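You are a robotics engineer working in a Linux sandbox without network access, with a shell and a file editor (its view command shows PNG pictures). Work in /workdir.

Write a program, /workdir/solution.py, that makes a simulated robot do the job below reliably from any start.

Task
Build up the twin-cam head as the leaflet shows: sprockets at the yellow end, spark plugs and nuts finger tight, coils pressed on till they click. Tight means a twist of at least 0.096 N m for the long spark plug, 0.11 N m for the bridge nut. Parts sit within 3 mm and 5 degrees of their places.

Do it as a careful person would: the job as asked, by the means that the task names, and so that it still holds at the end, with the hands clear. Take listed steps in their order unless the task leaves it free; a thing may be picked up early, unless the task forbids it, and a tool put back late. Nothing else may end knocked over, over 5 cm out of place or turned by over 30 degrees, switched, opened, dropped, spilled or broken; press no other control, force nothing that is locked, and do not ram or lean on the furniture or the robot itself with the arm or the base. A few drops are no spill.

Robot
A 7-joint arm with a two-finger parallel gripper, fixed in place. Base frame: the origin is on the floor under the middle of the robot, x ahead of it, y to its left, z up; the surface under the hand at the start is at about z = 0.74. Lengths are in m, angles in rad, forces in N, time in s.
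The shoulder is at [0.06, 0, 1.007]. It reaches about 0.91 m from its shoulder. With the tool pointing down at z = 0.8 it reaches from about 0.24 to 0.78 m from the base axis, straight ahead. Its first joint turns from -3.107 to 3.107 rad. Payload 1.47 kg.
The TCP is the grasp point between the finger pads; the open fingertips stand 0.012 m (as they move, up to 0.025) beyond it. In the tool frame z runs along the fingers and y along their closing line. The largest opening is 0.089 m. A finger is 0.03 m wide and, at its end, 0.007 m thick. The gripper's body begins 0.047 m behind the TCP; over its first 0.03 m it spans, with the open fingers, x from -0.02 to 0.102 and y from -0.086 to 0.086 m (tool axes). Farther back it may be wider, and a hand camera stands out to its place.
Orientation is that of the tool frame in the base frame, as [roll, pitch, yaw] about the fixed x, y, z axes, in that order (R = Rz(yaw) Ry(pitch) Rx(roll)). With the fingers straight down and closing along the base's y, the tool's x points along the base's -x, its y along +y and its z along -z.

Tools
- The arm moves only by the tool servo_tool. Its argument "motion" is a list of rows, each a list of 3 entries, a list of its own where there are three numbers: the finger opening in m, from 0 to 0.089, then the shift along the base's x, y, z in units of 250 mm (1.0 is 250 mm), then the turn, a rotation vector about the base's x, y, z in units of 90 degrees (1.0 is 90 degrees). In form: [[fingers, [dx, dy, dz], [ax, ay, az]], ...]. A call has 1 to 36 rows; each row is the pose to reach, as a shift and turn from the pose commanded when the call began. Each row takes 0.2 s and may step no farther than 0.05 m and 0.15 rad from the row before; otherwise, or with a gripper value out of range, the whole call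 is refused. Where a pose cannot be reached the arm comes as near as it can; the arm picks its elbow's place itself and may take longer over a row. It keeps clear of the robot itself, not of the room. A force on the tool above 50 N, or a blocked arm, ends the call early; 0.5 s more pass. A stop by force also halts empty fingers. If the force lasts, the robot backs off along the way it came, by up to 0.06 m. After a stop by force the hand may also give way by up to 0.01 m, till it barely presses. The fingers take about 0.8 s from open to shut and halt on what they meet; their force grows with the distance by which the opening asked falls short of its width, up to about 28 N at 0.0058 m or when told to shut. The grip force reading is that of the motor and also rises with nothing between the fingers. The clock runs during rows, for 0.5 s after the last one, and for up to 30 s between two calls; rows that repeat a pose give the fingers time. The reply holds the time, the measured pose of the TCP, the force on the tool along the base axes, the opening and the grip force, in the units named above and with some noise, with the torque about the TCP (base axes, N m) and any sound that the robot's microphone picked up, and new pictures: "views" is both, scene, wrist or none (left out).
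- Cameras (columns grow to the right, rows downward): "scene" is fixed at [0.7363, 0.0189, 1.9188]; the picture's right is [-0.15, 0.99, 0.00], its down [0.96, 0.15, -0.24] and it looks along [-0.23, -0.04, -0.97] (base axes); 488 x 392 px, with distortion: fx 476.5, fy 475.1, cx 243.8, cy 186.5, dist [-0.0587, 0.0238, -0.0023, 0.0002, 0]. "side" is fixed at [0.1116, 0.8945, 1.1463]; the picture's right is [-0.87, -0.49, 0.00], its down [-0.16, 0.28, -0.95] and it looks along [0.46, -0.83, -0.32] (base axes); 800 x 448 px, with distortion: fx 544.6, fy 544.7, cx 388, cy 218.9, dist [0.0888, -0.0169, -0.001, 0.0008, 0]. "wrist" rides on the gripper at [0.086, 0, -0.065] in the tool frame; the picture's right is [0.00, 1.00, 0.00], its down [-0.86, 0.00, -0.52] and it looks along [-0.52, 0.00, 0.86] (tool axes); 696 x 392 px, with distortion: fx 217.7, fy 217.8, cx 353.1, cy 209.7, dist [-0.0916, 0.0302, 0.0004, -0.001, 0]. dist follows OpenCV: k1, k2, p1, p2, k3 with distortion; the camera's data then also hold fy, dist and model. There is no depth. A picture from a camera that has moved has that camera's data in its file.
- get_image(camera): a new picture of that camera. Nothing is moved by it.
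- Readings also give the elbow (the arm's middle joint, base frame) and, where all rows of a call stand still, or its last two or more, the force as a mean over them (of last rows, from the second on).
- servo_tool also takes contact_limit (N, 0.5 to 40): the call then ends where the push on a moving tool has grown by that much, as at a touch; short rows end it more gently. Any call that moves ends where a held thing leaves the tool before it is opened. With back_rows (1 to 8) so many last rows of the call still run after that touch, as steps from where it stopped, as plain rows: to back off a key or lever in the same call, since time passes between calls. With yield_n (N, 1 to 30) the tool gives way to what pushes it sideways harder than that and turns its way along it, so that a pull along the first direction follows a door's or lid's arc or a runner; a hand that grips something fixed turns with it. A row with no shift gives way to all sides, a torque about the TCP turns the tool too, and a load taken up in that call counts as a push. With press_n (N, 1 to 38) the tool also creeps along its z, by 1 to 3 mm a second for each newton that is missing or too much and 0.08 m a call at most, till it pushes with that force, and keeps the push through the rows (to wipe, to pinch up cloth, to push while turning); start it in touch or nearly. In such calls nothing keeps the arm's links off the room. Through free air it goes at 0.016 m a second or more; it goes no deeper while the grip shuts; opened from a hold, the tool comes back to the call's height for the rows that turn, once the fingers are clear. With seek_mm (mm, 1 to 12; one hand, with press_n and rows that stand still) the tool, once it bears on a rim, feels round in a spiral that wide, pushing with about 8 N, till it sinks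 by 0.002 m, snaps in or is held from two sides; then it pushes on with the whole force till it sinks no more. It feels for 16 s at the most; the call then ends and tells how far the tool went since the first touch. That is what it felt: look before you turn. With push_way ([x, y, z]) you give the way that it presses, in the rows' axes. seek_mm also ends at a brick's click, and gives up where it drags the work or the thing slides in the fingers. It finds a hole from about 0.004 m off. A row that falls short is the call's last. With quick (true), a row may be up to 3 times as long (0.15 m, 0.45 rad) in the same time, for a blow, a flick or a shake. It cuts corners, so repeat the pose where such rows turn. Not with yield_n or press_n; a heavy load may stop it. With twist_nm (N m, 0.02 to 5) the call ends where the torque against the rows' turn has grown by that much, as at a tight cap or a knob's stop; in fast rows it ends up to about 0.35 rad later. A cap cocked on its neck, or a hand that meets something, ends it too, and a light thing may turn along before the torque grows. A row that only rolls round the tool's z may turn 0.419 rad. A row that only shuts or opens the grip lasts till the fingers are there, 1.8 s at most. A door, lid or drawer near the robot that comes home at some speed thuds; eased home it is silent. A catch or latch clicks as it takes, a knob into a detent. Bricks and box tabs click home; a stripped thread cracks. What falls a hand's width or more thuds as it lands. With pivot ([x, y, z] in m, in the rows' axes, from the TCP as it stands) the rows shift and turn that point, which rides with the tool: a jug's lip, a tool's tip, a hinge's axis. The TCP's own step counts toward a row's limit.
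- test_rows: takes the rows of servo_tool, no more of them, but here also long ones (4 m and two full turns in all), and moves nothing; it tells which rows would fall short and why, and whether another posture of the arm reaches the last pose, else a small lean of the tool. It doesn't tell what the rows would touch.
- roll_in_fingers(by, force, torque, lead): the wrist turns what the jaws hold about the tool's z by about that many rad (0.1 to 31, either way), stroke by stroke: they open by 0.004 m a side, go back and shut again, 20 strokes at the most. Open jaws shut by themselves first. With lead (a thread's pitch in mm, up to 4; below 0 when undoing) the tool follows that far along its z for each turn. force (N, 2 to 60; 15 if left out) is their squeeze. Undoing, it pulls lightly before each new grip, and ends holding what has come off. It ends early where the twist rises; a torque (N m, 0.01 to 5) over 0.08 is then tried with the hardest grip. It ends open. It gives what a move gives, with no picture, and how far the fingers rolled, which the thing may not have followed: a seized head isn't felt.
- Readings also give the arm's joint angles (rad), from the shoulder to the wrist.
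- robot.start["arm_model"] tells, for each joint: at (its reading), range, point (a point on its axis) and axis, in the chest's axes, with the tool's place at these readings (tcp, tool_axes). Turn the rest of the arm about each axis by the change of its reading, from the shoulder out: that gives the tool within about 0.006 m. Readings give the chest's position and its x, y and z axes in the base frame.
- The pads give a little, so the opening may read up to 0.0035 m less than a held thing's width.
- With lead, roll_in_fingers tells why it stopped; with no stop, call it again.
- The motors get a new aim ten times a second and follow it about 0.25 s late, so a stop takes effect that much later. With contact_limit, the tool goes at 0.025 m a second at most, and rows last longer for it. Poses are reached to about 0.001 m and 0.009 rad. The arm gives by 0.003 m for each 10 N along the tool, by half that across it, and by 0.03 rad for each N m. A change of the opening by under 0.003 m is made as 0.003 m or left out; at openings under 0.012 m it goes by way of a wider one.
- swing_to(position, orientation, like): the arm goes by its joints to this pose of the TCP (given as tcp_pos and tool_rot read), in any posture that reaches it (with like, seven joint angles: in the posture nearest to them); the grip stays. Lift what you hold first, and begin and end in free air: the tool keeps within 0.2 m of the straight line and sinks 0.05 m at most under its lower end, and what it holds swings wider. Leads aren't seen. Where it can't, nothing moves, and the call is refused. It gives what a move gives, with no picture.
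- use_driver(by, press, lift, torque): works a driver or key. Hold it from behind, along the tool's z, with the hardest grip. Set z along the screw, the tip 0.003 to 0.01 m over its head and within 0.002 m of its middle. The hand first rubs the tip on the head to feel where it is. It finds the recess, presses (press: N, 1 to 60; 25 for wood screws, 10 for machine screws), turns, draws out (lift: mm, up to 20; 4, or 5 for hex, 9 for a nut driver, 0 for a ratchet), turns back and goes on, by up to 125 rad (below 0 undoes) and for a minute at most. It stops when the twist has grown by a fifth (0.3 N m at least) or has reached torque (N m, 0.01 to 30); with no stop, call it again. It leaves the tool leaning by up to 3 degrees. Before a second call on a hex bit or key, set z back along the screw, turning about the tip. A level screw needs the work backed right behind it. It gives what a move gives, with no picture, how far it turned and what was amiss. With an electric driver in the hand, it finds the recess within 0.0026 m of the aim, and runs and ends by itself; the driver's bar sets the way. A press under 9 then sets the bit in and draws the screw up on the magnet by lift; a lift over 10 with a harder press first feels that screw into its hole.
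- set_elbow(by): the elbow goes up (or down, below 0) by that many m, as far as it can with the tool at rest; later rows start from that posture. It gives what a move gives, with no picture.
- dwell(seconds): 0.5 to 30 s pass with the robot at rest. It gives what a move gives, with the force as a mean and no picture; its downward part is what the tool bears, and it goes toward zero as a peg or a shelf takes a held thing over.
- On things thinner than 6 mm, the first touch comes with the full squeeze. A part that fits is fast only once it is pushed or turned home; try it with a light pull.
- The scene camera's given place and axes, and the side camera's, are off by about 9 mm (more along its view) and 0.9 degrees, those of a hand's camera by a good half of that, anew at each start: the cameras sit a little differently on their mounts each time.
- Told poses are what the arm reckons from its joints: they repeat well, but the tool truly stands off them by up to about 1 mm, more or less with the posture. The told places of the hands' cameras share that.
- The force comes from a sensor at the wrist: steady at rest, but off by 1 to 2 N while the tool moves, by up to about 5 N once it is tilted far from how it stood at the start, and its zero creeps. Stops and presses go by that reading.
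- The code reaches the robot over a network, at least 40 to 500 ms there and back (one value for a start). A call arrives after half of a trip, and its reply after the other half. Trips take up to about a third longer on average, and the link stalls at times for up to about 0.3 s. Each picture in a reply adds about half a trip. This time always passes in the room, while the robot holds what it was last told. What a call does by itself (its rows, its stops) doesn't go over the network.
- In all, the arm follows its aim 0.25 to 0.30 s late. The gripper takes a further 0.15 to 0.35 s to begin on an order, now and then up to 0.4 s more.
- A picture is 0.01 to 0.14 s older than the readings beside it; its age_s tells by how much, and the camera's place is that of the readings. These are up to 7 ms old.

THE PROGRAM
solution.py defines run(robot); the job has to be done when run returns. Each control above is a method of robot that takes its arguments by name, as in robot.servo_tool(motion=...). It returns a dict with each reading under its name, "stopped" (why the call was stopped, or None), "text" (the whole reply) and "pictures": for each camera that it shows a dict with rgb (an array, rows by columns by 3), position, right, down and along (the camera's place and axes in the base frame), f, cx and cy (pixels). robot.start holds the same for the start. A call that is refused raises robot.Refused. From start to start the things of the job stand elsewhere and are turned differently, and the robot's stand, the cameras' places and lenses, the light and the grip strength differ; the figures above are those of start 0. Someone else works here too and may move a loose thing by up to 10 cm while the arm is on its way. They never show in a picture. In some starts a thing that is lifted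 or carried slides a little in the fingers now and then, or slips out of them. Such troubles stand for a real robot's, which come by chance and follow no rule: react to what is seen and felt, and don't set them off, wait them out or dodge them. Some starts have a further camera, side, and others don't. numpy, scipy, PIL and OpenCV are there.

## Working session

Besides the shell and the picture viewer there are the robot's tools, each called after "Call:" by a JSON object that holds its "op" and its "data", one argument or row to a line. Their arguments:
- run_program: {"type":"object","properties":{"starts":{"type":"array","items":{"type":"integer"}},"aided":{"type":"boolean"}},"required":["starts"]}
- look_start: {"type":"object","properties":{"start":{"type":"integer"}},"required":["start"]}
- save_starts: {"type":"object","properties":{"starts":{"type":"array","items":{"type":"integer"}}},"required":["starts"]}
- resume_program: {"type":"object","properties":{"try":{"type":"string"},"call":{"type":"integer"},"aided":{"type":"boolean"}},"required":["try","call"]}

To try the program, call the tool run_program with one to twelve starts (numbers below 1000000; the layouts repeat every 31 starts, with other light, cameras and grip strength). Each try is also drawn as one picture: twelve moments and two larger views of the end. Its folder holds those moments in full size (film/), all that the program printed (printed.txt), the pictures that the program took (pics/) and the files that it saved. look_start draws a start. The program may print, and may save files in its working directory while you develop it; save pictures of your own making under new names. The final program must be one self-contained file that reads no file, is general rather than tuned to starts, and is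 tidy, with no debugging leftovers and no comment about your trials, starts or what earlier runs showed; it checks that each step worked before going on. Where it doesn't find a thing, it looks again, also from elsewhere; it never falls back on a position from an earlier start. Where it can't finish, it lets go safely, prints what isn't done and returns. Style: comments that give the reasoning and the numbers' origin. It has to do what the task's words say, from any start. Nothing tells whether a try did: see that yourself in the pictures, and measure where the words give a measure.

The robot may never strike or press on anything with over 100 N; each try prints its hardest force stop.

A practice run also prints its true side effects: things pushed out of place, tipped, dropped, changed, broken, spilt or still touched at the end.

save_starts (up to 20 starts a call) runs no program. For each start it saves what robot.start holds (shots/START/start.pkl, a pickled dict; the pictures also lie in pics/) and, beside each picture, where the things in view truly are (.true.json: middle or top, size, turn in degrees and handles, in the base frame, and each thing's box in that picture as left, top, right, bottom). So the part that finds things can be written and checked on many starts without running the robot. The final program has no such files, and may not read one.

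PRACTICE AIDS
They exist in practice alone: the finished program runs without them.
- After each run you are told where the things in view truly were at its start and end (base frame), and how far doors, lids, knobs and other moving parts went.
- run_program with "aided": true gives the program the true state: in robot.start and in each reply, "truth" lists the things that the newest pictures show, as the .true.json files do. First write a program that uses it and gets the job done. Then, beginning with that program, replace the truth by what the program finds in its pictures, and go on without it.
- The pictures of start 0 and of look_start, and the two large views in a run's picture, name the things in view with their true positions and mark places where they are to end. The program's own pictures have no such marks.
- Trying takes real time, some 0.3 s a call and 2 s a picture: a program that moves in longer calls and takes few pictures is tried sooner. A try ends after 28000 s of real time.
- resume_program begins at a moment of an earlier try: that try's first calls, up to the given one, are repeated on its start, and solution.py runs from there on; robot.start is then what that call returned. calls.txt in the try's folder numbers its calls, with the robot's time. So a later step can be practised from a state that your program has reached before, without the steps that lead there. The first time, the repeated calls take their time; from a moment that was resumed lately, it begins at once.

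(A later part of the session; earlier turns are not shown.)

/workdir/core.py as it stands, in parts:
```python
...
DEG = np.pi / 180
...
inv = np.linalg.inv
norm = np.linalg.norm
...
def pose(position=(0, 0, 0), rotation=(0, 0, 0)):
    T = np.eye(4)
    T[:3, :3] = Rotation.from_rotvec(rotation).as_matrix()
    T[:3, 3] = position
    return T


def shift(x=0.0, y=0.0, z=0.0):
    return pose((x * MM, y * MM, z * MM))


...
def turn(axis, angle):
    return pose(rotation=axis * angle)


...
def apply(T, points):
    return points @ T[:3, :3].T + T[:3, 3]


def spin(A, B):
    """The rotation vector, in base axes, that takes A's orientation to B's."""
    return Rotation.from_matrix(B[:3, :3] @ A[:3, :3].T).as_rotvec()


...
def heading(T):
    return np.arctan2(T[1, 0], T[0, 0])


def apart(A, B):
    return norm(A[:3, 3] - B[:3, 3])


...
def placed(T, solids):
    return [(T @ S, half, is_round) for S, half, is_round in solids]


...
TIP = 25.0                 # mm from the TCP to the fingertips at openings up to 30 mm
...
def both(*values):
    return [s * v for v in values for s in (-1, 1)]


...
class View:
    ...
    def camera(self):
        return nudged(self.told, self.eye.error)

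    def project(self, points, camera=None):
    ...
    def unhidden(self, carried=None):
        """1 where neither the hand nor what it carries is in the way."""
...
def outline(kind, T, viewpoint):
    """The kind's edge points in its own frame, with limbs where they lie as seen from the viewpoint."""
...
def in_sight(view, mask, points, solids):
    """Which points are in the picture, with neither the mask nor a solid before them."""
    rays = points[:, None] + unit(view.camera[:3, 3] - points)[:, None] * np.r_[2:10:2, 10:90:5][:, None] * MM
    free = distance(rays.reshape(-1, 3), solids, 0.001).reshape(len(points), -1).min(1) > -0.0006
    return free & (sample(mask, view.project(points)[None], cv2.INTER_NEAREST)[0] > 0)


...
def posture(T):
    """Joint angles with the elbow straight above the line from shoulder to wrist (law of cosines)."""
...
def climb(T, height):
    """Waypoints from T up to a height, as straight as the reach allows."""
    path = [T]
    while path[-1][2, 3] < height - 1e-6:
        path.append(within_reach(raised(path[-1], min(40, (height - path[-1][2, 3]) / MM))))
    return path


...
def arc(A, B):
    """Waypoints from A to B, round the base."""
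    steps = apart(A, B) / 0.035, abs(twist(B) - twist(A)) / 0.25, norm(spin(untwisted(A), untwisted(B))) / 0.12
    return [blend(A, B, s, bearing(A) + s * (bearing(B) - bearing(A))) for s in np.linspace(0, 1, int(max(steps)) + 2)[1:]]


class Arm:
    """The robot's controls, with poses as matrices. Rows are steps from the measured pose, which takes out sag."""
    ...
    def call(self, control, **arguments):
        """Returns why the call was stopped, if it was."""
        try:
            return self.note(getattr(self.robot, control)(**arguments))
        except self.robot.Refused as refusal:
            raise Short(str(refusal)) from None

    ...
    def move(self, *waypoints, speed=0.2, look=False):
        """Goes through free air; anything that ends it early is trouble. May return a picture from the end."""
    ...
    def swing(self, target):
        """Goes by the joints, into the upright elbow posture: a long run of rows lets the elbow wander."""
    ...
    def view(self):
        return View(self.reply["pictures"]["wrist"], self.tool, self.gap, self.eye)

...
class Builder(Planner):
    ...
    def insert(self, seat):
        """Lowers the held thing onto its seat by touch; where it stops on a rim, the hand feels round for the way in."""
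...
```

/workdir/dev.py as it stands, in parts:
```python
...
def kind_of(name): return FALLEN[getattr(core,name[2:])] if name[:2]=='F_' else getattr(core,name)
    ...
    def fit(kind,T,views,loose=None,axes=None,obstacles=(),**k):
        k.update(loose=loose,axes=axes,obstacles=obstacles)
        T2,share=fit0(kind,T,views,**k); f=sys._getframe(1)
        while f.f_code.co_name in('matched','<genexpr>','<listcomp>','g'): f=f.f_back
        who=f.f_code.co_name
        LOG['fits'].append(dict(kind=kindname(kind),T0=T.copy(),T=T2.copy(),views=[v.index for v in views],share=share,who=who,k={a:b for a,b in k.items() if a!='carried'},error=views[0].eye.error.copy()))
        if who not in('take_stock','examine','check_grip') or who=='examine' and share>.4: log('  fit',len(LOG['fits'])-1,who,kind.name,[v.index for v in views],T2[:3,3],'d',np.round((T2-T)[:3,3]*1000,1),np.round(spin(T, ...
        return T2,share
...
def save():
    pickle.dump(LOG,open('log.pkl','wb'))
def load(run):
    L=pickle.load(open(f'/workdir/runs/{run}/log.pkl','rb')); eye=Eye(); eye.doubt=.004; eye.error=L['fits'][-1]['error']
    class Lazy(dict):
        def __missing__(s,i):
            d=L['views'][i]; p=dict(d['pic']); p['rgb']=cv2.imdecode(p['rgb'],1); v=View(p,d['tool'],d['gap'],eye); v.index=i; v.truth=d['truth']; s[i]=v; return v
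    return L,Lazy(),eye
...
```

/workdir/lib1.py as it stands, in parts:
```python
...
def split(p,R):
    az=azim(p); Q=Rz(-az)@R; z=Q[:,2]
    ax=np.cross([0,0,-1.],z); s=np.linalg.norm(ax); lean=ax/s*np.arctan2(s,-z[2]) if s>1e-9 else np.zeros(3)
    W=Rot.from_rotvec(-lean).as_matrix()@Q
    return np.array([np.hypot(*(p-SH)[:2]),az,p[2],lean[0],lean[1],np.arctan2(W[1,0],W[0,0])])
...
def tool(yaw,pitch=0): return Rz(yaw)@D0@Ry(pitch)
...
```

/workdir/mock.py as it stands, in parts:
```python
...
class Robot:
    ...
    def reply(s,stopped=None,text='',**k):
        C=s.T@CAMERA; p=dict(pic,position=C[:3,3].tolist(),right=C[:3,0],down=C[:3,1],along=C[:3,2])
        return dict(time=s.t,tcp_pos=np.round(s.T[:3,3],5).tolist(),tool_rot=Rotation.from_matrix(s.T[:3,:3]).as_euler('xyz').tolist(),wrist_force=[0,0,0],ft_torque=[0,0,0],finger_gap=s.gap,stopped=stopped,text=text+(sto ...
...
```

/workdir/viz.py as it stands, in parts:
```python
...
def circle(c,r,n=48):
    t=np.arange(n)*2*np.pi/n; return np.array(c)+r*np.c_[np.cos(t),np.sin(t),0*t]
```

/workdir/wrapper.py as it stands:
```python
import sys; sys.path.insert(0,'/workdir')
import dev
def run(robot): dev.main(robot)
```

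```bash
cd /workdir && cat > /tmp/a.py <<'E'
import sys; sys.path.insert(0,'/workdir')
from dev import *
L,V,eye=load('018_start1')
for i in range(140,205):
    d=L['views'][i]
    if d['who'] in('line_up',):
        t=d['truth']
        print(i,[ (x.get('name'),x.get('middle') or x.get('center'),x.get('turn'),x.get('tilt')) for x in t if 'coil' in str(x.get('name'))] if t else None)
for k,f in enumerate(L['fits']):
    if f['who'] in('line_up','adopt'): print(k,f['who'],f['views'],round(heading(f['T0'])/DEG,1),round(heading(f['T'])/DEG,1),round(f['share'],2))
print([ (k,round(heading(f['T'])/DEG,2)) for k,f in enumerate(L['fits']) if f['kind']=='HEAD'])
print(L['views'][192]['truth'][:2])
q=np.array([v['q'] for v in L['views']]); print((np.abs(q[:,2])>0.8).mean(),(np.abs(q[:,4])>1.1).mean())
for v in L['views']:
    p=posture(v['tool']); 
    if abs(v['q'][2])>.8 or abs(v['q'][4])>1.1 or p[5]<.4: print(v['who'],np.round(v['q'],2),np.round(p,2))
E
python3 /tmp/a.py | cut -c1-260
```

```text
141 [('pencil coil', None, None, 0), ('pencil coil', None, None, 86)]
142 [('pencil coil', None, None, 0), ('pencil coil', None, None, 86)]
143 [('pencil coil', None, None, 0), ('pencil coil', None, None, 86)]
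144 [('pencil coil', None, None, 0), ('pencil coil', None, None, 86)]
145 [('pencil coil', None, None, 0), ('pencil coil', None, None, 86)]
146 [('pencil coil', None, None, 0), ('pencil coil', None, None, 86)]
147 [('pencil coil', None, None, 0), ('pencil coil', None, None, 86)]
148 [('pencil coil', None, None, 0), ('pencil coil', None, None, 86)]
192 [('pencil coil', None, None, 0), ('pencil coil', None, None, 0)]
193 [('pencil coil', None, None, 0), ('pencil coil', None, None, 0)]
194 [('pencil coil', None, None, 0), ('pencil coil', None, None, 0)]
195 [('pencil coil', None, None, 0), ('pencil coil', None, None, 0)]
196 [('pencil coil', None, None, 0), ('pencil coil', None, None, 0)]
197 [('pencil coil', None, None, 0), ('pencil coil', None, None, 0)]
198 [('pencil coil', None, None, 0), ('pencil coil', None, None, 0)]
199 [('pencil coil', None, None, 0), ('pencil coil', None, None, 0)]
200 [('pencil coil', None, None, 0), ('pencil coil', None, None, 0)]
201 [('pencil coil', None, None, 0), ('pencil coil', None, None, 0)]
202 [('pencil coil', None, None, 0), ('pencil coil', None, None, 0)]
203 [('pencil coil', None, None, 0), ('pencil coil', None, None, 0)]
315 adopt [136, 137, 138] -180.0 -175.7 0.75
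316 adopt [136, 137, 138] -175.7 -175.7 0.76
326 line_up [141, 142] -179.9 -179.9 0.67
327 adopt [141, 142] -179.9 -177.0 0.69
328 adopt [141, 142] -177.0 -176.9 0.68
329 line_up [143, 144] -180.0 -180.0 0.69
330 adopt [143, 144] -180.0 -176.3 0.69
331 adopt [143, 144] -176.3 -176.4 0.69
332 line_up [145, 146] -179.9 -179.9 0.68
333 adopt [145, 146] -179.9 -179.7 0.69
334 adopt [145, 146] -179.7 179.9 0.7
335 line_up [147, 148] 179.9 179.9 0.67
336 adopt [147, 148] 179.9 -179.2 0.65
337 adopt [147, 148] -179.2 -179.2 0.65
390 line_up [192, 193] -179.9 -179.9 0.62
391 adopt [192, 193] 170.1 172.3 0.72
392 adopt [192, 193] 172.3 172.2 0.72
393 line_up [194, 195] -179.9 -179.9 0.66
394 adopt [194, 195] -179.9 -176.8 0.66
395 adopt [194, 195] -176.8 -176.7 0.63
396 line_up [196, 197] -179.9 -179.9 0.66
397 adopt [196, 197] -179.9 -175.6 0.65
398 adopt [196, 197] -175.6 -175.6 0.65
399 line_up [198, 199] 179.9 179.9 0.67
400 adopt [198, 199] 179.9 -178.0 0.67
401 adopt [198, 199] -178.0 -176.6 0.68
402 line_up [200, 201] -179.9 -179.9 0.67
403 adopt [200, 201] -179.9 -178.8 0.66
404 adopt [200, 201] -178.8 -178.8 0.66
405 line_up [202, 203] -178.8 -178.8 0.7
406 adopt [202, 203] -178.8 -178.3 0.67
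407 adopt [202, 203] -178.3 -178.5 0.69
[(0, np.float64(90.37)), (1, np.float64(90.06)), (32, np.float64(-89.92)), (43, np.float64(-89.97)), (54, np.float64(-89.96)), (65, np.float64(-89.96)), (87, np.float64(-89.98)), (99, np.float64(-89.99)), (121, np.float64(-89.95)), (133, np.float64(-90.0)), (1
[{'name': 'bucket tappet', 'centre': [0.475, 0.058, 0.819], 'size': [0.028, 0.028, 0.026], 'yaw': 161.0, 'tilt': 0, 'foot_top_z': [0.806, 0.832]}, {'name': 'bucket tappet', 'centre': [0.565, -0.022, 0.819], 'size': [0.028, 0.028, 0.026], 'yaw': -104.0, 'tilt':
0.16097560975609757 0.07317073170731707
calibrate [-0.32 -0.44  0.38  2.75  0.44  0.29 -0.32] [ 0.   -0.42  0.    2.77  0.    0.26 -0.01]
calibrate [-1.55 -0.66  1.66  2.03  0.12  1.14  1.65] [0.4  0.14 0.   2.03 0.   1.05 1.71]
look_over [-0.32 -0.49  0.36  2.72  0.4   0.36 -0.28] [ 0.   -0.47  0.    2.73  0.    0.33  0.  ]
locate [-0.56 -0.48  0.08  2.9  -0.2   0.4   0.15] [-0.39 -0.47  0.    2.9   0.    0.38 -0.07]
look_over [-0.04 -0.47  0.05  2.73  0.06  0.34 -0.04] [-0.   -0.47  0.    2.73  0.    0.34  0.  ]
locate [-0.71 -0.33  0.1   2.79 -0.3   0.34  0.23] [-0.51 -0.32  0.    2.8   0.    0.31 -0.08]
look_over [-0.15 -0.48  0.17  2.73  0.21  0.34 -0.16] [-0.01 -0.47  0.    2.74  0.    0.33 -0.  ]
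locate [ 0.26  0.01  0.36  2.52 -0.95  0.65  2.04] [0.83 0.09 0.   2.58 0.   0.2  1.02]
look_over [ 0.09 -0.47 -0.1   2.73 -0.09  0.34  0.06] [-0.01 -0.47  0.    2.73  0.    0.34  0.  ]
confirm [ 0.5  -0.4  -0.58  2.81 -0.27  0.3  -1.2 ] [-0.08 -0.34  0.    2.81  0.    0.27 -1.3 ]
examine [ 0.71 -0.55 -1.    2.96 -0.18  0.02 -1.51] [-0.37 -0.26  0.    2.95  0.   -0.13 -1.28]
locate [ 0.02  0.29  0.    2.19  0.    0.12 -0.  ] [0.02 0.29 0.   2.2  0.   0.11 0.  ]
look_over [-0.03 -0.47  0.04  2.73  0.04  0.34 -0.03] [-0.   -0.46  0.    2.73  0.    0.34  0.01]
confirm [-0.41 -0.23  0.67  2.48 -0.67  0.49  0.46] [ 0.47 -0.13  0.    2.5   0.    0.26 -0.3 ]
locate [ 0.58 -0.39  0.4   2.9  -0.7   0.62  1.97] [ 1.28 -0.21  0.    2.91  0.    0.19  1.05]
look_over [ 0.38 -0.5  -0.43  2.71 -0.49  0.38  0.35] [ 0.   -0.47  0.    2.73  0.    0.34 -0.  ]
confirm [-0.06 -0.38 -0.06  2.88 -1.12  0.16  0.84] [ 0.21 -0.35  0.    2.97  0.   -0.03 -0.18]
examine [ 0.69 -0.48 -1.22  3.07 -0.42 -0.32 -1.62] [-0.52 -0.14  0.    3.05  0.   -0.52 -1.45]
examine [-0.16 -0.36  0.17  2.82 -0.18  0.3   1.53] [ 0.09 -0.35  0.    2.82  0.    0.28  1.32]
look_over [-0.05 -0.47  0.06  2.73  0.06  0.34 -0.04] [ 0.   -0.47  0.    2.73  0.    0.34 -0.  ]
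confirm [-0.56 -0.29  0.72  2.53 -0.66  0.41  0.46] [ 0.39 -0.15  0.    2.56  0.    0.19 -0.32]
locate [ 0.81 -0.05  0.03  2.85  0.03 -0.2  -0.01] [ 0.83 -0.05  0.    2.85  0.   -0.2   0.01]
look_over [ 0.3  -0.49 -0.34  2.72 -0.4   0.36  0.29] [ 0.01 -0.47  0.    2.73  0.    0.33 -0.  ]
confirm [ 0.26 -0.4   0.12  2.74 -0.82  0.55  0.6 ] [ 0.64 -0.33  0.    2.78  0.    0.23 -0.29]
locate [ 0.95  0.09  0.04  2.66  0.03 -0.16 -0.02] [ 0.98  0.09  0.    2.67  0.   -0.16  0.  ]
look_over [-0.03 -0.47  0.04  2.73  0.03  0.34 -0.02] [ 0.   -0.47  0.    2.73  0.    0.34 -0.  ]
confirm [-0.48 -0.12  0.77  2.47 -0.85  0.48  0.64] [ 0.5  -0.03  0.    2.51  0.    0.17 -0.28]
locate [ 0.58  0.78  0.    1.54 -0.01  0.28  0.01] [0.58 0.78 0.   1.54 0.   0.28 0.  ]
take [ 0.62  0.79 -0.04  1.52 -0.01  0.31  0.08] [0.59 0.79 0.   1.52 0.   0.31 0.05]
carry [ 0.83  0.26 -0.01  2.62 -0.04 -0.27  0.03] [ 0.83  0.27  0.    2.62  0.   -0.27 -0.  ]
locate [ 0.76  0.04  0.08  2.74  0.01 -0.18 -0.01] [ 0.83  0.04  0.    2.74  0.   -0.18  0.  ]
examine [ 1.66  0.23 -0.7   2.36 -0.37  0.49  0.36] [ 1.08  0.2   0.    2.37  0.    0.39 -0.1 ]
examine [ 0.24  0.16  0.66  2.5   1.48  0.05 -2.74] [ 0.64  0.15  0.    2.68  0.   -0.19 -1.3 ]
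look_over [ 0.01 -0.47 -0.01  2.73 -0.    0.34  0.01] [ 0.   -0.47  0.    2.73  0.    0.33  0.  ]
locate [ 0.68  0.68  0.02  1.71 -0.07  0.22  0.05] [ 0.7   0.67  0.    1.71  0.    0.21 -0.  ]
carry [ 0.75  0.24  0.08  2.43 -0.06  0.22  0.05] [0.84 0.24 0.   2.43 0.   0.21 0.  ]
locate [ 0.83  0.03 -0.01  2.74 -0.08 -0.18  0.06] [ 0.84  0.03  0.    2.74  0.   -0.18 -0.  ]
examine [ 0.8   0.19  0.16  2.33 -0.66  0.57  0.55] [ 1.08  0.2   0.    2.36  0.    0.39 -0.1 ]
examine [-0.4   0.29  1.07  2.68 -0.17 -0.14 -1.38] [ 0.64  0.15  0.    2.68  0.   -0.19 -1.29]
look_over [ 0.14 -0.47 -0.17  2.73 -0.19  0.34  0.14] [ 0.   -0.47  0.    2.73  0.    0.33  0.  ]
locate [-0.61  0.01 -0.04  2.48 -0.    0.11  0.  ] [-0.65  0.01  0.    2.48  0.    0.11 -0.  ]
locate [ 0.58 -0.43 -1.34  2.86  0.18 -0.52 -0.15] [-0.91 -0.04  0.    2.85  0.   -0.58  0.34]
take [ 0.15  0.63 -0.96  1.79  0.59  1.04  0.51] [-0.65  0.4   0.    1.82  0.    0.92  0.89]
carry [ 1.66  0.55 -1.74  2.33  0.64  1.02  1.08] [ 0.01 -0.07  0.    2.36  0.    0.85  1.57]
look_over [ 2.47  0.6  -2.42  2.68  0.82  0.48 -0.59] [ 0.   -0.47  0.    2.74  0.    0.33  0.  ]
confirm [ 2.1   0.29 -2.17  2.22  0.29  1.05 -0.23] [-0.   -0.16  0.    2.23  0.    1.02 -0.01]
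locate [-0.57  0.57 -0.01  1.7   0.03  0.33 -0.02] [-0.58  0.57  0.    1.7   0.    0.33 -0.  ]
locate [-1.04  0.71  0.4   1.58  0.46  0.48 -0.32] [-0.82  0.71  0.    1.57  0.    0.33  0.29]
locate [ 0.02  0.72 -0.58  1.67 -0.35  0.35  0.28] [-0.34  0.69  0.    1.66  0.    0.21 -0.32]
locate [-0.57  0.38 -0.26  2.05  0.33  0.19 -0.26] [-0.84  0.37  0.    2.06  0.    0.17 -0.  ]
examine [ 0.05  0.6  -0.83  2.37 -0.01 -0.5   0.07] [-0.67  0.45  0.    2.35  0.   -0.56 -0.34]
look_over [-0.43 -0.51  0.48  2.71  0.54  0.39 -0.39] [-0.   -0.47  0.    2.74  0.    0.33 -0.  ]
locate [ 0.63 -0.04 -0.01  2.85  0.01 -0.21 -0.01] [ 0.62 -0.04  0.    2.85  0.   -0.21  0.  ]
look_over [ 0.08 -0.47 -0.09  2.73 -0.1   0.34  0.06] [-0.   -0.47  0.    2.73  0.    0.33 -0.01]
confirm [-0.06 -0.31  0.48  2.54 -0.58  0.57  0.4 ] [ 0.61 -0.23  0.    2.56  0.    0.37 -0.26]
locate [ 0.19 -0.49 -0.1   3.03 -0.04  0.3   0.03] [ 0.09 -0.49  0.    3.03  0.    0.3   0.02]
locate [ 0.24  0.05  0.16  2.51 -2.04 -0.12  1.83] [ 0.63 -0.04  0.    2.84  0.   -0.2   0.  ]
examine [ 0.51 -0.08  0.23  2.7  -2.13  0.37  1.81] [ 1.06  0.19  0.    2.9   0.   -0.69 -0.4 ]
examine [ 0.09 -0.11  0.48  2.72 -0.8   0.08  2.05] [ 0.77 -0.08  0.    2.77  0.   -0.    1.31]
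look_over [-0.1  -0.47  0.12  2.73  0.14  0.34 -0.11] [-0.   -0.47  0.    2.73  0.    0.34 -0.  ]
confirm [-0.74 -0.54  0.74  2.78 -0.4   0.22  0.27] [ 0.25 -0.31  0.    2.77  0.    0.04 -0.37]
locate [ 0.71  0.18  0.01  2.57 -0.05 -0.15  0.04] [ 0.73  0.18  0.    2.57  0.   -0.15 -0.  ]
look_over [ 0.07 -0.47 -0.08  2.73 -0.09  0.34  0.07] [ 0.   -0.47  0.    2.73  0.    0.34  0.01]
locate [ 0.78  0.28  0.01  2.41 -0.01 -0.11  0.01] [ 0.79  0.29  0.    2.41  0.   -0.11  0.01]
look_over [ 0.05 -0.47 -0.05  2.74 -0.06  0.33  0.04] [ 0.   -0.47  0.    2.74  0.    0.33 -0.  ]
locate [ 0.92  0.19 -0.03  2.55 -0.07 -0.14  0.06] [ 0.9   0.19  0.    2.55  0.   -0.14 -0.  ]
look_over [ 0.12 -0.47 -0.14  2.73 -0.16  0.34  0.12] [ 0.   -0.47  0.    2.73  0.    0.34  0.  ]
locate [ 0.99  0.27 -0.01  2.43 -0.08 -0.1   0.07] [ 0.99  0.27  0.    2.43  0.   -0.1   0.  ]
look_over [-0.18 -0.48  0.21  2.73  0.24  0.34 -0.18] [ 0.   -0.47  0.    2.73  0.    0.33  0.  ]
locate [-1.82 -0.77  1.33  2.8  -0.99 -0.03  0.95] [-0.13  0.18  0.    2.8   0.   -0.6  -0.58]
locate [-1.87 -0.81  1.37  2.81 -0.99 -0.1   0.97] [-0.15  0.21  0.    2.81  0.   -0.63 -0.58]
locate [-1.79  0.5   0.52  2.03 -2.44 -0.78  2.36] [-1.35  0.12  0.    2.53  0.    0.11  0.32]
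line_up [ 1.24 -0.52 -1.14  3.15  0.22 -1.01 -0.07] [-0.06 -0.17  0.    3.15  0.   -1.03  0.46]
line_up [ 1.07 -0.28 -0.53  3.07  0.77 -0.96 -1.  ] [ 0.38 -0.29  0.    3.13  0.   -0.82 -0.57]
line_up [ 0.05 -0.18 -0.15  3.15 -0.26 -1.01  0.51] [-0.07 -0.18  0.    3.15  0.   -1.02  0.46]
line_up [-0.01 -0.29  0.46  3.12  0.52 -0.82 -0.66] [ 0.38 -0.27  0.    3.13  0.   -0.84 -0.56]
line_up [ 1.24 -0.54 -1.14  3.16  0.21 -1.01 -0.07] [-0.07 -0.17  0.    3.15  0.   -1.03  0.46]
line_up [ 1.07 -0.29 -0.55  3.08  0.74 -0.97 -0.99] [ 0.37 -0.28  0.    3.13  0.   -0.84 -0.57]
line_up [ 0.06 -0.18 -0.16  3.15 -0.26 -1.02  0.51] [-0.06 -0.18  0.    3.16  0.   -1.02  0.46]
line_up [ 0.   -0.29  0.44  3.12  0.5  -0.82 -0.66] [ 0.36 -0.28  0.    3.13  0.   -0.84 -0.56]
look_over [ 0.85 -0.42 -1.07  2.38  0.21  0.78 -1.35] [-0.43 -0.16  0.    2.38  0.    0.65 -1.02]
locate [-1.04 -0.02  0.07  2.82  0.02 -0.2  -0.01] [-0.98 -0.02  0.    2.82  0.   -0.2   0.  ]
locate [-1.9   0.27  1.02  2.29 -0.67  0.73  0.52] [-0.82  0.14  0.    2.33  0.    0.57 -0.05]
locate [-2.79  0.76  1.39  2.78 -3.06  0.58  2.49] [-1.15  0.57  0.    2.92  0.   -1.33  0.26]
search [-0.26 -0.75  0.23  2.98  0.38  0.37 -0.26] [-0.11 -0.74  0.    2.99  0.    0.35 -0.01]
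examine [-0.22 -0.65  0.07  3.01 -1.95  0.12  1.49] [ 0.44 -0.41  0.    3.22  0.   -0.49 -0.41]
examine [ 0.05 -0.68 -0.19  3.05  1.34  0.15 -0.95] [-0.68 -0.46  0.    3.14  0.   -0.27  0.41]
search [ 0.02 -0.76  0.02  3.    0.02  0.36 -0.01] [ 0.03 -0.76  0.    3.    0.    0.36  0.01]
examine [ 0.12 -0.68 -0.1   3.05 -1.64  0.27  1.14] [ 0.61 -0.45  0.    3.18  0.   -0.37 -0.42]
examine [ 0.03 -0.68  0.03  3.05  1.71  0.21 -1.22] [-0.54 -0.44  0.    3.2   0.   -0.4   0.42]
examine [ 0.04 -0.72 -0.04  2.9  -0.94  0.56  0.59] [ 0.34 -0.65  0.    2.95  0.    0.19 -0.39]
examine [-0.07 -0.82 -0.36  3.01  0.47  0.31 -0.25] [-0.76 -0.67  0.    3.    0.    0.11  0.4 ]
search [-0.41 -0.11 -0.78  2.71 -1.08 -0.04  0.87] [-0.97 -0.12  0.    2.81  0.   -0.1   0.  ]
examine [ 0.79 -0.36 -1.9   2.36 -0.15  0.57  0.05] [-1.19  0.13  0.    2.36  0.    0.52  0.07]
examine [ 0.74 -0.37 -1.75  2.41 -0.65  0.56 -0.72] [-0.99  0.05  0.    2.45  0.    0.45 -1.18]
examine [ 1.19 -0.76 -2.33  2.95 -0.01 -1.25 -0.33] [-1.15  0.55  0.    2.93  0.   -1.31  0.26]
locate [ 0.95  0.04 -2.04  2.8  -0.43 -0.2   0.35] [-0.98 -0.02  0.    2.82  0.   -0.2   0.  ]
examine [ 0.62 -0.71 -1.72  2.33 -0.71  0.7   0.45] [-1.2   0.12  0.    2.37  0.    0.51  0.07]
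examine [ 0.68 -0.75 -1.62  2.36 -1.08  0.85 -0.44] [-0.99  0.05  0.    2.45  0.    0.46 -1.18]
examine [ 0.17 -1.3  -1.89  2.83 -2.86  0.7   1.74] [-1.13  0.56  0.    2.94  0.   -1.33  0.26]
locate [-1.08  0.26  0.07  2.41 -0.4  -0.07  0.33] [-0.95  0.25  0.    2.43  0.   -0.08  0.  ]
examine [-2.19  0.66  1.02  2.4  -0.36 -0.08  0.18] [-1.24  0.39  0.    2.38  0.   -0.25  0.34]
examine [-1.86  0.45  0.86  2.22 -0.74  0.31 -0.77] [-0.99  0.28  0.    2.27  0.    0.21 -1.26]
take [-2.29  0.91  1.12  2.25 -0.48  0.16 -0.86] [-1.3   0.51  0.    2.22  0.   -0.15 -0.68]
carry [-1.61  0.38  1.27  2.08  0.43  1.14  1.18] [-0.55  0.16  0.    2.09  0.    0.86  1.62]
line_up [-0.42 -0.67  0.38  2.89  2.4   0.37 -1.66] [-0.37 -0.3   0.    3.13  0.   -0.81  0.57]
line_up [-0.03 -0.18  0.13  3.15  0.26 -1.02 -0.51] [ 0.07 -0.17  0.    3.16  0.   -1.03 -0.46]
line_up [-0.41 -0.66  0.37  2.89  2.42  0.37 -1.68] [-0.37 -0.28  0.    3.13  0.   -0.83  0.56]
line_up [-0.05 -0.17  0.14  3.15  0.26 -1.03 -0.51] [ 0.07 -0.17  0.    3.16  0.   -1.03 -0.46]
line_up [ 1.03 -0.87 -1.03  3.11  0.56 -0.82 -0.4 ] [-0.37 -0.28  0.    3.13  0.   -0.83  0.56]
line_up [ 1.15 -0.27 -0.97  3.13  0.45 -1.12 -0.78] [ 0.07 -0.16  0.    3.15  0.   -1.05 -0.45]
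line_up [ 0.18 -0.34 -0.59  3.13 -0.42 -0.78  0.58] [-0.36 -0.28  0.    3.13  0.   -0.83  0.57]
line_up [ 0.07 -0.18  0.05  3.15  0.28 -1.02 -0.53] [ 0.07 -0.17  0.    3.16  0.   -1.02 -0.46]
line_up [-0.38 -0.65  0.34  2.88  2.44  0.36 -1.71] [-0.36 -0.28  0.    3.13  0.   -0.83  0.57]
line_up [-0.04 -0.18  0.13  3.15  0.26 -1.02 -0.51] [ 0.06 -0.17  0.    3.16  0.   -1.03 -0.46]
line_up [ 1.01 -0.84 -1.01  3.11  0.54 -0.81 -0.35] [-0.36 -0.29  0.    3.13  0.   -0.81  0.57]
line_up [ 1.06 -0.26 -0.9   3.13  0.43 -1.1  -0.76] [ 0.06 -0.16  0.    3.16  0.   -1.04 -0.46]
look_over [ 1.38 -0.43 -1.    2.11  2.4  -0.85 -2.42] [ 0.01 -0.57  0.    2.62  0.    0.54  0.  ]
```

```bash
cd /workdir && cat > /tmp/a.py <<'E'
import sys; sys.path.insert(0,'/workdir')
from dev import *
L,V,eye=load('018_start1')
for i in range(138,205):
    d=L['views'][i]
    if d['who'] in('line_up','carry') and (i%2==0 or d['who']=='carry'):
        t=d['truth']
        print(i,[ (x['centre'],x['yaw']) for x in t if 'coil' in x['name'] and abs(x['centre'][0]-.52)<.03] if t else None)
E
python3 /tmp/a.py | cut -c1-260; grep -n "set_elbow" -r --include=*.py . | head -3; grep -n "" runs/018_start1/calls.txt | awk -F: '$1>0' | grep -E " 22(0|1|2)[0-9]\.[0-9]" | cut -c1-150 | head -20
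```

```text
140 [([0.514, 0.04, 0.948], -90.0)]
142 [([0.514, 0.04, 0.895], -90.0)]
144 [([0.514, 0.04, 0.895], -90.0)]
146 [([0.514, 0.04, 0.895], -90.0)]
148 [([0.514, 0.04, 0.894], -90.0)]
185 [([0.514, 0.04, 0.894], -90.0)]
191 [([0.514, 0.04, 0.894], -90.0), ([0.514, -0.039, 0.948], -99.0)]
192 [([0.514, 0.04, 0.894], -90.0), ([0.514, -0.039, 0.895], -100.0)]
194 [([0.514, 0.04, 0.894], -90.0), ([0.513, -0.04, 0.895], -90.0)]
196 [([0.514, 0.04, 0.894], -90.0), ([0.513, -0.04, 0.895], -90.0)]
198 [([0.514, 0.04, 0.894], -90.0), ([0.513, -0.04, 0.895], -90.0)]
200 [([0.514, 0.04, 0.894], -90.0), ([0.513, -0.04, 0.895], -90.0)]
202 [([0.514, 0.04, 0.894], -90.0), ([0.514, -0.04, 0.894], -90.0)]
809:809 2203.1 s servo_tool
810:810 2204.2 s servo_tool
811:811 2206.1 s servo_tool
812:812 2209.1 s swing_to
813:813 2212.1 s servo_tool
814:814 2213.1 s servo_tool
815:815 2216.0 s servo_tool
816:816 2217.0 s servo_tool
817:817 2220.1 s servo_tool
818:818 2221.1 s servo_tool
819:819 2223.6 s servo_tool
820:820 2224.9 s servo_tool
821:821 2226.0 s servo_tool
822:822 2227.3 s servo_tool
823:823 2228.3 s servo_tool
824:824 2229.7 s servo_tool
```

```bash
cd /workdir && cat > /tmp/a.py <<'E'
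import sys; sys.path.insert(0,'/workdir')
from dev import *
L,V,eye=load('018_start1')
np.save('/workdir/v/stuck.npy',np.array([L['views'][i]['tool'] for i in (150,151,152,176,177,178,179,180,181,182,183)]))
E
python3 /tmp/a.py; cat > solution.py <<'E'
import sys; sys.path.insert(0,'/workdir')
from core import *
def run(robot):
    arm=Arm(robot); P=np.load('/workdir/v/stuck.npy')
    def q(s): print(s,round(arm.reply['time'],1),np.round(arm.reply['joint angles'],2),np.round(arm.tool[:3,3],3),arm.reply['elbow'],[l[:120] for l in arm.reply['text'].split('\n') if 'elbow' in l[1:] or 'reach' in l])
    def mv(s,*p):
        try: arm.move(*p)
        except Trouble as e: s+=' '+str(e)
        q(s)
    def elbow(by):
        try: arm.call('set_elbow',by=by)
        except Trouble as e: print('refused',e)
        q(f'elbow {by}')
    for k in (0,1):
        down=climb(P[0],1.03)[::-1]; arm.swing(down[0]); mv('150',*down[1:])
        mv('151',*arc(arm.tool,P[1]))
        if k: elbow(.2)
        mv('152',*arc(arm.tool,P[2]))
        if k: elbow(.2)
        mv('rise',*climb(arm.tool,1.03)[1:])
        if not k:
            elbow(.2); mv('rise',*climb(arm.tool,1.03)[1:] or [arm.tool]); elbow(.2); mv('rise',*climb(arm.tool,1.03)[1:] or [arm.tool])
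E
```

```text
(no output)
```

Call:
{"op": "run_program", "data": {
  "starts": [1],
  "aided": true
}}

```text
start 1: the program ran to its end; ended at 37 s after 16 calls; force stops 0; side effects: none; picture: runs/020_start1/film.png
truly, at the start (base frame, m): bucket tappet middle [0.371, 0.338, 0.753], turned -77.0 degrees; bucket tappet middle [0.709, 0.154, 0.753], turned -45.0 degrees; bucket tappet middle [0.698, 0.011, 0.753], turned -105.0 degrees; bucket tappet middle [0.467, 0.156, 0.753], turned -4.0 degrees; bucket tappet middle [0.329, 0.176, 0.753], turned -127.0 degrees; bucket tappet middle [0.717, 0.424, 0.753], turned 92.0 degrees; bucket tappet middle [0.347, 0.425, 0.753], turned -121.0 degrees; bucket tappet middle [0.633, 0.48, 0.753], turned 103.0 degrees; inlet camshaft middle [0.503, -0.357, 0.783], turned -89.0 degrees; exhaust camshaft middle [0.676, -0.405, 0.768], turned 140.0 degrees; cam bridge middle [0.388, 0.045, 0.752], turned -168.0 degrees; cam bridge middle [0.434, 0.265, 0.752], turned -83.0 degrees; long spark plug middle [0.376, -0.191, 0.788], turned -86.0 degrees; long spark plug middle [0.379, -0.251, 0.788], turned -86.0 degrees; pencil coil middle [0.377, -0.318, 0.799], turned -86.0 degrees; pencil coil middle [0.325, -0.395, 0.754], turned 58.0 degrees
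truly, at the end (base frame, m): bucket tappet middle [0.371, 0.338, 0.753], turned -77.0 degrees; bucket tappet middle [0.709, 0.154, 0.753], turned -45.0 degrees; bucket tappet middle [0.698, 0.011, 0.753], turned -105.0 degrees; bucket tappet middle [0.467, 0.156, 0.753], turned -4.0 degrees; bucket tappet middle [0.329, 0.176, 0.753], turned -127.0 degrees; bucket tappet middle [0.717, 0.424, 0.753], turned 92.0 degrees; bucket tappet middle [0.347, 0.425, 0.753], turned -121.0 degrees; bucket tappet middle [0.633, 0.48, 0.753], turned 103.0 degrees; inlet camshaft middle [0.503, -0.357, 0.783], turned -89.0 degrees; exhaust camshaft middle [0.676, -0.405, 0.768], turned 140.0 degrees; cam bridge middle [0.388, 0.045, 0.752], turned -168.0 degrees; cam bridge middle [0.434, 0.265, 0.752], turned -83.0 degrees; long spark plug middle [0.376, -0.191, 0.788], turned -86.0 degrees; long spark plug middle [0.381, -0.251, 0.788], turned -86.0 degrees; pencil coil middle [0.379, -0.317, 0.799], turned -100.0 degrees; pencil coil middle [0.325, -0.395, 0.754], turned 58.0 degrees
150 6.4 [-1.06 -0.03  0.09  2.82  0.04 -0.2  -0.02] [ 0.298 -0.355  0.834] [0.0859, -0.037, 1.3011] []
151 9.0 [-1.9   0.27  1.02  2.29 -0.67  0.73  0.52] [ 0.331 -0.378  0.836] [0.0689, -0.113, 1.2821] []
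152 11.9 [-2.78  0.76  1.39  2.78 -3.06  0.58  2.49] [ 0.277 -0.339  0.803] [-0.1169, -0.1211, 1.214] []
rise the arm fell short 13.6 [-3.06  0.95  1.63  2.82 -2.66  0.49  2.02] [ 0.277 -0.338  0.868] [-0.1709, -0.071, 1.1811] ['out of reach, approached as far as the arm can: row 4 (row 4: joint 1 at its end (1 is at the shoulder); short by 0.015 ']
elbow 0.2 14.8 [-3.06  0.91  1.64  2.82 -2.69  0.47  2.08] [ 0.277 -0.338  0.868] [-0.1638, -0.0701, 1.19] ['out of reach, approached as far as the arm can: row 1']
rise the arm fell short 15.8 [-3.06  0.95  1.63  2.82 -2.66  0.49  2.01] [ 0.278 -0.34   0.869] [-0.172, -0.0719, 1.1791] ['out of reach, approached as far as the arm can: row 1 (row 1: joint 1 at its end (1 is at the shoulder); short by 0.019 ']
elbow 0.2 16.9 [-3.06  0.92  1.64  2.82 -2.67  0.48  2.05] [ 0.278 -0.34   0.869] [-0.1669, -0.0711, 1.1863] ['out of reach, approached as far as the arm can: row 1']
rise the arm fell short 18.0 [-3.06  0.96  1.63  2.82 -2.65  0.49  2.  ] [ 0.278 -0.34   0.869] [-0.173, -0.072, 1.178] ['out of reach, approached as far as the arm can: row 1 (row 1: joint 1 at its end (1 is at the shoulder); short by 0.019 ']
150 26.5 [-1.06 -0.03  0.09  2.82  0.04 -0.2  -0.03] [ 0.299 -0.355  0.835] [0.086, -0.0358, 1.3009] []
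151 29.2 [-1.84  0.25  0.96  2.29 -0.64  0.71  0.5 ] [ 0.331 -0.378  0.836] [0.0748, -0.1091, 1.2839] []
elbow 0.2 30.6 [-1.51  0.17  0.62  2.31 -0.5   0.66  0.4 ] [ 0.331 -0.378  0.836] [0.0961, -0.09, 1.2879] ['out of reach, approached as far as the arm can: row 1']
152 33.9 [-2.79  0.75  1.39  2.78 -3.05  0.58  2.5 ] [ 0.277 -0.339  0.803] [-0.116, -0.1209, 1.2139] []
elbow 0.2 35.0 [-2.78  0.75  1.39  2.78 -3.06  0.58  2.5 ] [ 0.277 -0.339  0.802] [-0.116, -0.1209, 1.2139] ['out of reach, approached as far as the arm can: row 1']
rise the arm fell short 36.6 [-3.06  0.94  1.63  2.82 -2.66  0.49  2.03] [ 0.277 -0.339  0.868] [-0.1701, -0.071, 1.1819] ['out of reach, approached as far as the arm can: row 4 (row 4: joint 1 at its end (1 is at the shoulder); short by 0.015 ']
```

```bash
cd /workdir && cp wrapper.py solution.py && cat > /tmp/a.py <<'E'
import sys; sys.path.insert(0,'/workdir')
from dev import *
L,V,eye=load('018_start1')
fs=[f for f in L['fits'] if f['who']=='check_grip'][::7]
def check(kind,T,view):
    pads=view.tool@shift(z=TIP-8)
    kept=fit(kind,T,[view],loose=(.7,.5,.7,0,1,0),axes=pads,start=2)[1]
    slides=[pose()]+[shift(z=mm) for mm in both(5)+[10]]+[turn(Y,a*DEG) for a in both(6,12)]
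    fits=[fit(kind,pads@s@inv(pads)@T,[view],loose=(3,.5,3,0,5,0),axes=pads,start=5) for s in slides]
    F,sh=max(fits,key=lambda r:r[1])
    return kept,sh,F
for f in fs:
    kind=kind_of(f['kind']); v=V[f['views'][0]]; T=f['T0']; pads=v.tool@shift(z=TIP-8); out=''
    for nm,s in (('0',pose()),('z-4',shift(z=-4)),('z-10',shift(z=-10)),('r8',turn(Y,8*DEG))):
        k,sh,F=check(kind,pads@s@inv(pads)@T,v)
        out+=f' | {nm} {k:.2f} {sh:.2f} e{apart(F,T)*1000:.1f} {norm(spin(F,T))/DEG:.0f}'
    print(f['kind'],v.index,out)
E
time python3 /tmp/a.py | cut -c1-260
```

```text
F_PLUG 20  | 0 0.78 0.87 e2.1 6 | z-4 0.68 0.79 e4.9 3 | z-10 0.29 0.78 e0.8 1 | r8 0.06 0.78 e1.2 0
F_PLUG 24  | 0 0.87 0.91 e0.6 3 | z-4 0.76 0.88 e4.2 3 | z-10 0.32 0.83 e0.9 1 | r8 0.18 0.91 e0.2 3
F_TAPPET 28  | 0 0.95 0.95 e1.2 2 | z-4 0.18 0.95 e1.1 1 | z-10 0.23 0.93 e1.3 1 | r8 0.57 0.95 e1.0 2
F_TAPPET 36  | 0 0.88 0.90 e0.9 1 | z-4 0.29 0.90 e1.2 1 | z-10 0.26 0.90 e0.6 1 | r8 0.50 0.90 e0.8 1
F_TAPPET 41  | 0 0.95 0.95 e2.3 1 | z-4 0.35 0.95 e2.1 1 | z-10 0.23 0.95 e2.3 1 | r8 0.63 0.98 e2.3 1
F_TAPPET 49  | 0 1.00 1.00 e1.9 1 | z-4 0.26 1.00 e1.7 1 | z-10 0.25 1.00 e1.9 1 | r8 0.52 1.00 e1.9 1
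F_TAPPET 54  | 0 0.88 0.95 e1.0 1 | z-4 0.42 0.95 e1.0 1 | z-10 0.09 0.95 e1.0 1 | r8 0.63 0.95 e1.1 1
F_TAPPET 59  | 0 0.88 0.98 e2.3 1 | z-4 0.47 0.98 e1.9 1 | z-10 0.06 0.98 e2.3 1 | r8 0.63 0.98 e2.2 1
F_TAPPET 70  | 0 0.87 0.90 e0.4 1 | z-4 0.55 0.90 e0.4 1 | z-10 0.00 0.90 e0.4 1 | r8 0.54 0.88 e0.6 2
F_TAPPET 81  | 0 0.98 0.98 e1.7 1 | z-4 0.55 1.00 e1.4 1 | z-10 0.09 0.98 e1.4 1 | r8 0.45 1.00 e1.3 1
F_INLET 88  | 0 0.67 0.71 e1.2 1 | z-4 0.30 0.71 e1.3 1 | z-10 0.35 0.71 e1.2 1 | r8 0.15 0.71 e1.3 1
F_EXHAUST 101  | 0 0.66 0.80 e1.8 0 | z-4 0.36 0.80 e1.7 0 | z-10 0.38 0.80 e1.7 0 | r8 0.35 0.80 e1.7 0
F_BRIDGE 106  | 0 0.81 0.81 e0.6 0 | z-4 0.49 0.81 e0.5 0 | z-10 0.20 0.81 e0.5 0 | r8 0.32 0.81 e0.6 0
F_BRIDGE 117  | 0 0.77 0.80 e1.7 0 | z-4 0.54 0.83 e1.6 0 | z-10 0.20 0.80 e1.7 0 | r8 0.36 0.82 e1.7 0
F_NUT 122  | 0 0.77 0.92 e1.0 3 | z-4 0.14 1.00 e0.4 3 | z-10 0.29 0.92 e3.2 3 | r8 0.43 1.00 e0.8 4
F_NUT 126  | 0 0.38 0.92 e1.2 8 | z-4 0.15 0.83 e3.0 4 | z-10 0.08 0.83 e3.2 4 | r8 0.46 0.83 e1.3 3
F_NUT 130  | 0 0.45 0.70 e1.3 13 | z-4 0.14 0.75 e1.7 14 | z-10 0.20 0.55 e2.1 1 | r8 0.41 0.57 e0.9 8
F_NUT 134  | 0 0.76 1.00 e0.6 2 | z-4 0.13 1.00 e1.9 2 | z-10 0.44 1.00 e0.6 2 | r8 0.62 1.00 e0.6 3
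F_COIL 140  | 0 0.88 0.91 e2.1 0 | z-4 0.82 0.89 e1.7 1 | z-10 0.57 0.89 e5.3 0 | r8 0.40 0.89 e1.8 1
F_COIL 191  | 0 0.54 0.58 e6.2 9 | z-4 0.08 0.61 e6.4 9 | z-10 0.14 0.62 e6.7 9 | r8 0.46 0.56 e2.5 5
real	0m26.330s
user	0m26.213s
sys	0m0.182s
```

```bash
cd /workdir && cat viz.py ov.py | head -60; cat > /tmp/a.py <<'E'
import sys; sys.path.insert(0,'/workdir')
from dev import *
L,V,eye=load('018_start1')
fs=[f for f in L['fits'] if f['who']=='check_grip'][::7]
tiles=[]
for f in fs:
    if f['kind']!='F_NUT': continue
    v=V[f['views'][0]]; T=f['T0']; kind=kind_of(f['kind'])
    c=v.project(T[:3,3][None])[0]; x0,y0=int(c[0]-25),int(c[1]-25); z=8
    im=cv2.resize(v.rgb[y0:y0+50,x0:x0+50],None,fx=z,fy=z,interpolation=cv2.INTER_CUBIC).copy()
    own=outline(kind,T,v.camera[:3,3])[0]; P=apply(T,own); seen=in_sight(v,v.unhidden(),P,placed(T,kind.solids))
    for (u,w),s in zip(v.project(P),seen): cv2.circle(im,(int((u-x0+.5)*z),int((w-y0+.5)*z)),2,(255,0,0) if s else (0,0,255),-1)
    tiles.append(im)
cv2.imwrite('v/a.png',np.hstack(tiles)[...,::-1])
E
python3 /tmp/a.py
```

```text
from lib1 import *
def ortho(c,o,ax,ay,w,h,res=.00025,grid=.01):
    # picture of the plane through o spanned by ax (right), ay (up)
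    xs=np.arange(-w/2,w/2+1e-9,res); ys=np.arange(h/2,-h/2-1e-9,-res)
    P=np.array(o)+xs[None,:,None]*np.array(ax)+ys[:,None,None]*np.array(ay)
    uv=c.project(P).astype(np.float32)
    im=cv2.remap(np.ascontiguousarray(c.rgb[:,:,::-1]),uv[...,0],uv[...,1],cv2.INTER_CUBIC)
    if grid:
        for x in np.arange(-int(w/2/grid),int(w/2/grid)+1)*grid:
            for y in np.arange(-int(h/2/grid),int(h/2/grid)+1)*grid:
                p=(int(round((x+w/2)/res)),int(round((h/2-y)/res)))
                cv2.drawMarker(im,p,(0,0,255) if abs(x)<1e-6 or abs(y)<1e-6 else (0,255,255),cv2.MARKER_CROSS,5,1)
    return im
def zoom(c,P,half=40,k=6,curves=(),upright=False):
    uv=c.project(P); M=np.array([[1/k,0,uv[0]-half],[0,1/k,uv[1]-half]])
    im=cv2.warpAffine(np.ascontiguousarray(c.rgb[:,:,::-1]),M,(int(2*half*k),int(2*half*k)),flags=cv2.INTER_CUBIC|cv2.WARP_INVERSE_MAP)
    for C in curves:
        q=(c.project(C)-uv+half)*k
        for p in q.reshape(-1,2): cv2.circle(im,(int(round(p[0])),int(round(p[1]))),1,(0,0,255),-1)
    return im[::-1,::-1].copy() if upright else im
def tile(ims,n):
    h=max(i.shape[0] for i in ims); w=max(i.shape[1] for i in ims)
    ims=[np.pad(i,((0,h-i.shape[0]),(0,w-i.shape[1]),(0,0))) for i in ims]
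    ims+=[ims[0]*0]*(-len(ims)%n)
    return np.vstack([np.hstack(ims[i:i+n]) for i in range(0,len(ims),n)])
def circle(c,r,n=48):
    t=np.arange(n)*2*np.pi/n; return np.array(c)+r*np.c_[np.cos(t),np.sin(t),0*t]
from dev import *
import viz
def overlay(v,kind,T,half=60,k=4,obst=(),extra=(),centre=None,edges=True):
    P=T[:3,3] if centre is None else centre
    im=viz.zoom(v,P,half=half,k=k); uv0=v.project(P)
    def dot(q,c,r=1):
        for p in (q-uv0+half)*k: cv2.circle(im,(int(round(p[0])),int(round(p[1]))),r,c,-1)
    if edges:
        own,_,_=outline(kind,T,v.camera[:3,3]); pts=apply(T,own); m=v.unhidden()
        seen=in_sight(v,m,pts,placed(T,kind.solids)+list(obst))
        dot(v.project(pts[seen]),(0,255,255))
        o,uv,ac,n=find_edges(v,m,kind,T,placed(T,kind.solids)+list(obst),3)
        dot(uv,(255,0,255))
    for C in extra: dot(v.project(apply(T,np.array(C)*MM)),(0,255,0))
    return im
def poly(pts,n=8):
    pts=np.array(pts,float); return np.vstack([np.linspace(a,b,n,endpoint=False) for a,b in zip(pts,np.roll(pts,-1,0))])
def rect(x,y,z): return poly([(x[0],y[0],z),(x[1],y[0],z),(x[1],y[1],z),(x[0],y[1],z)])
```

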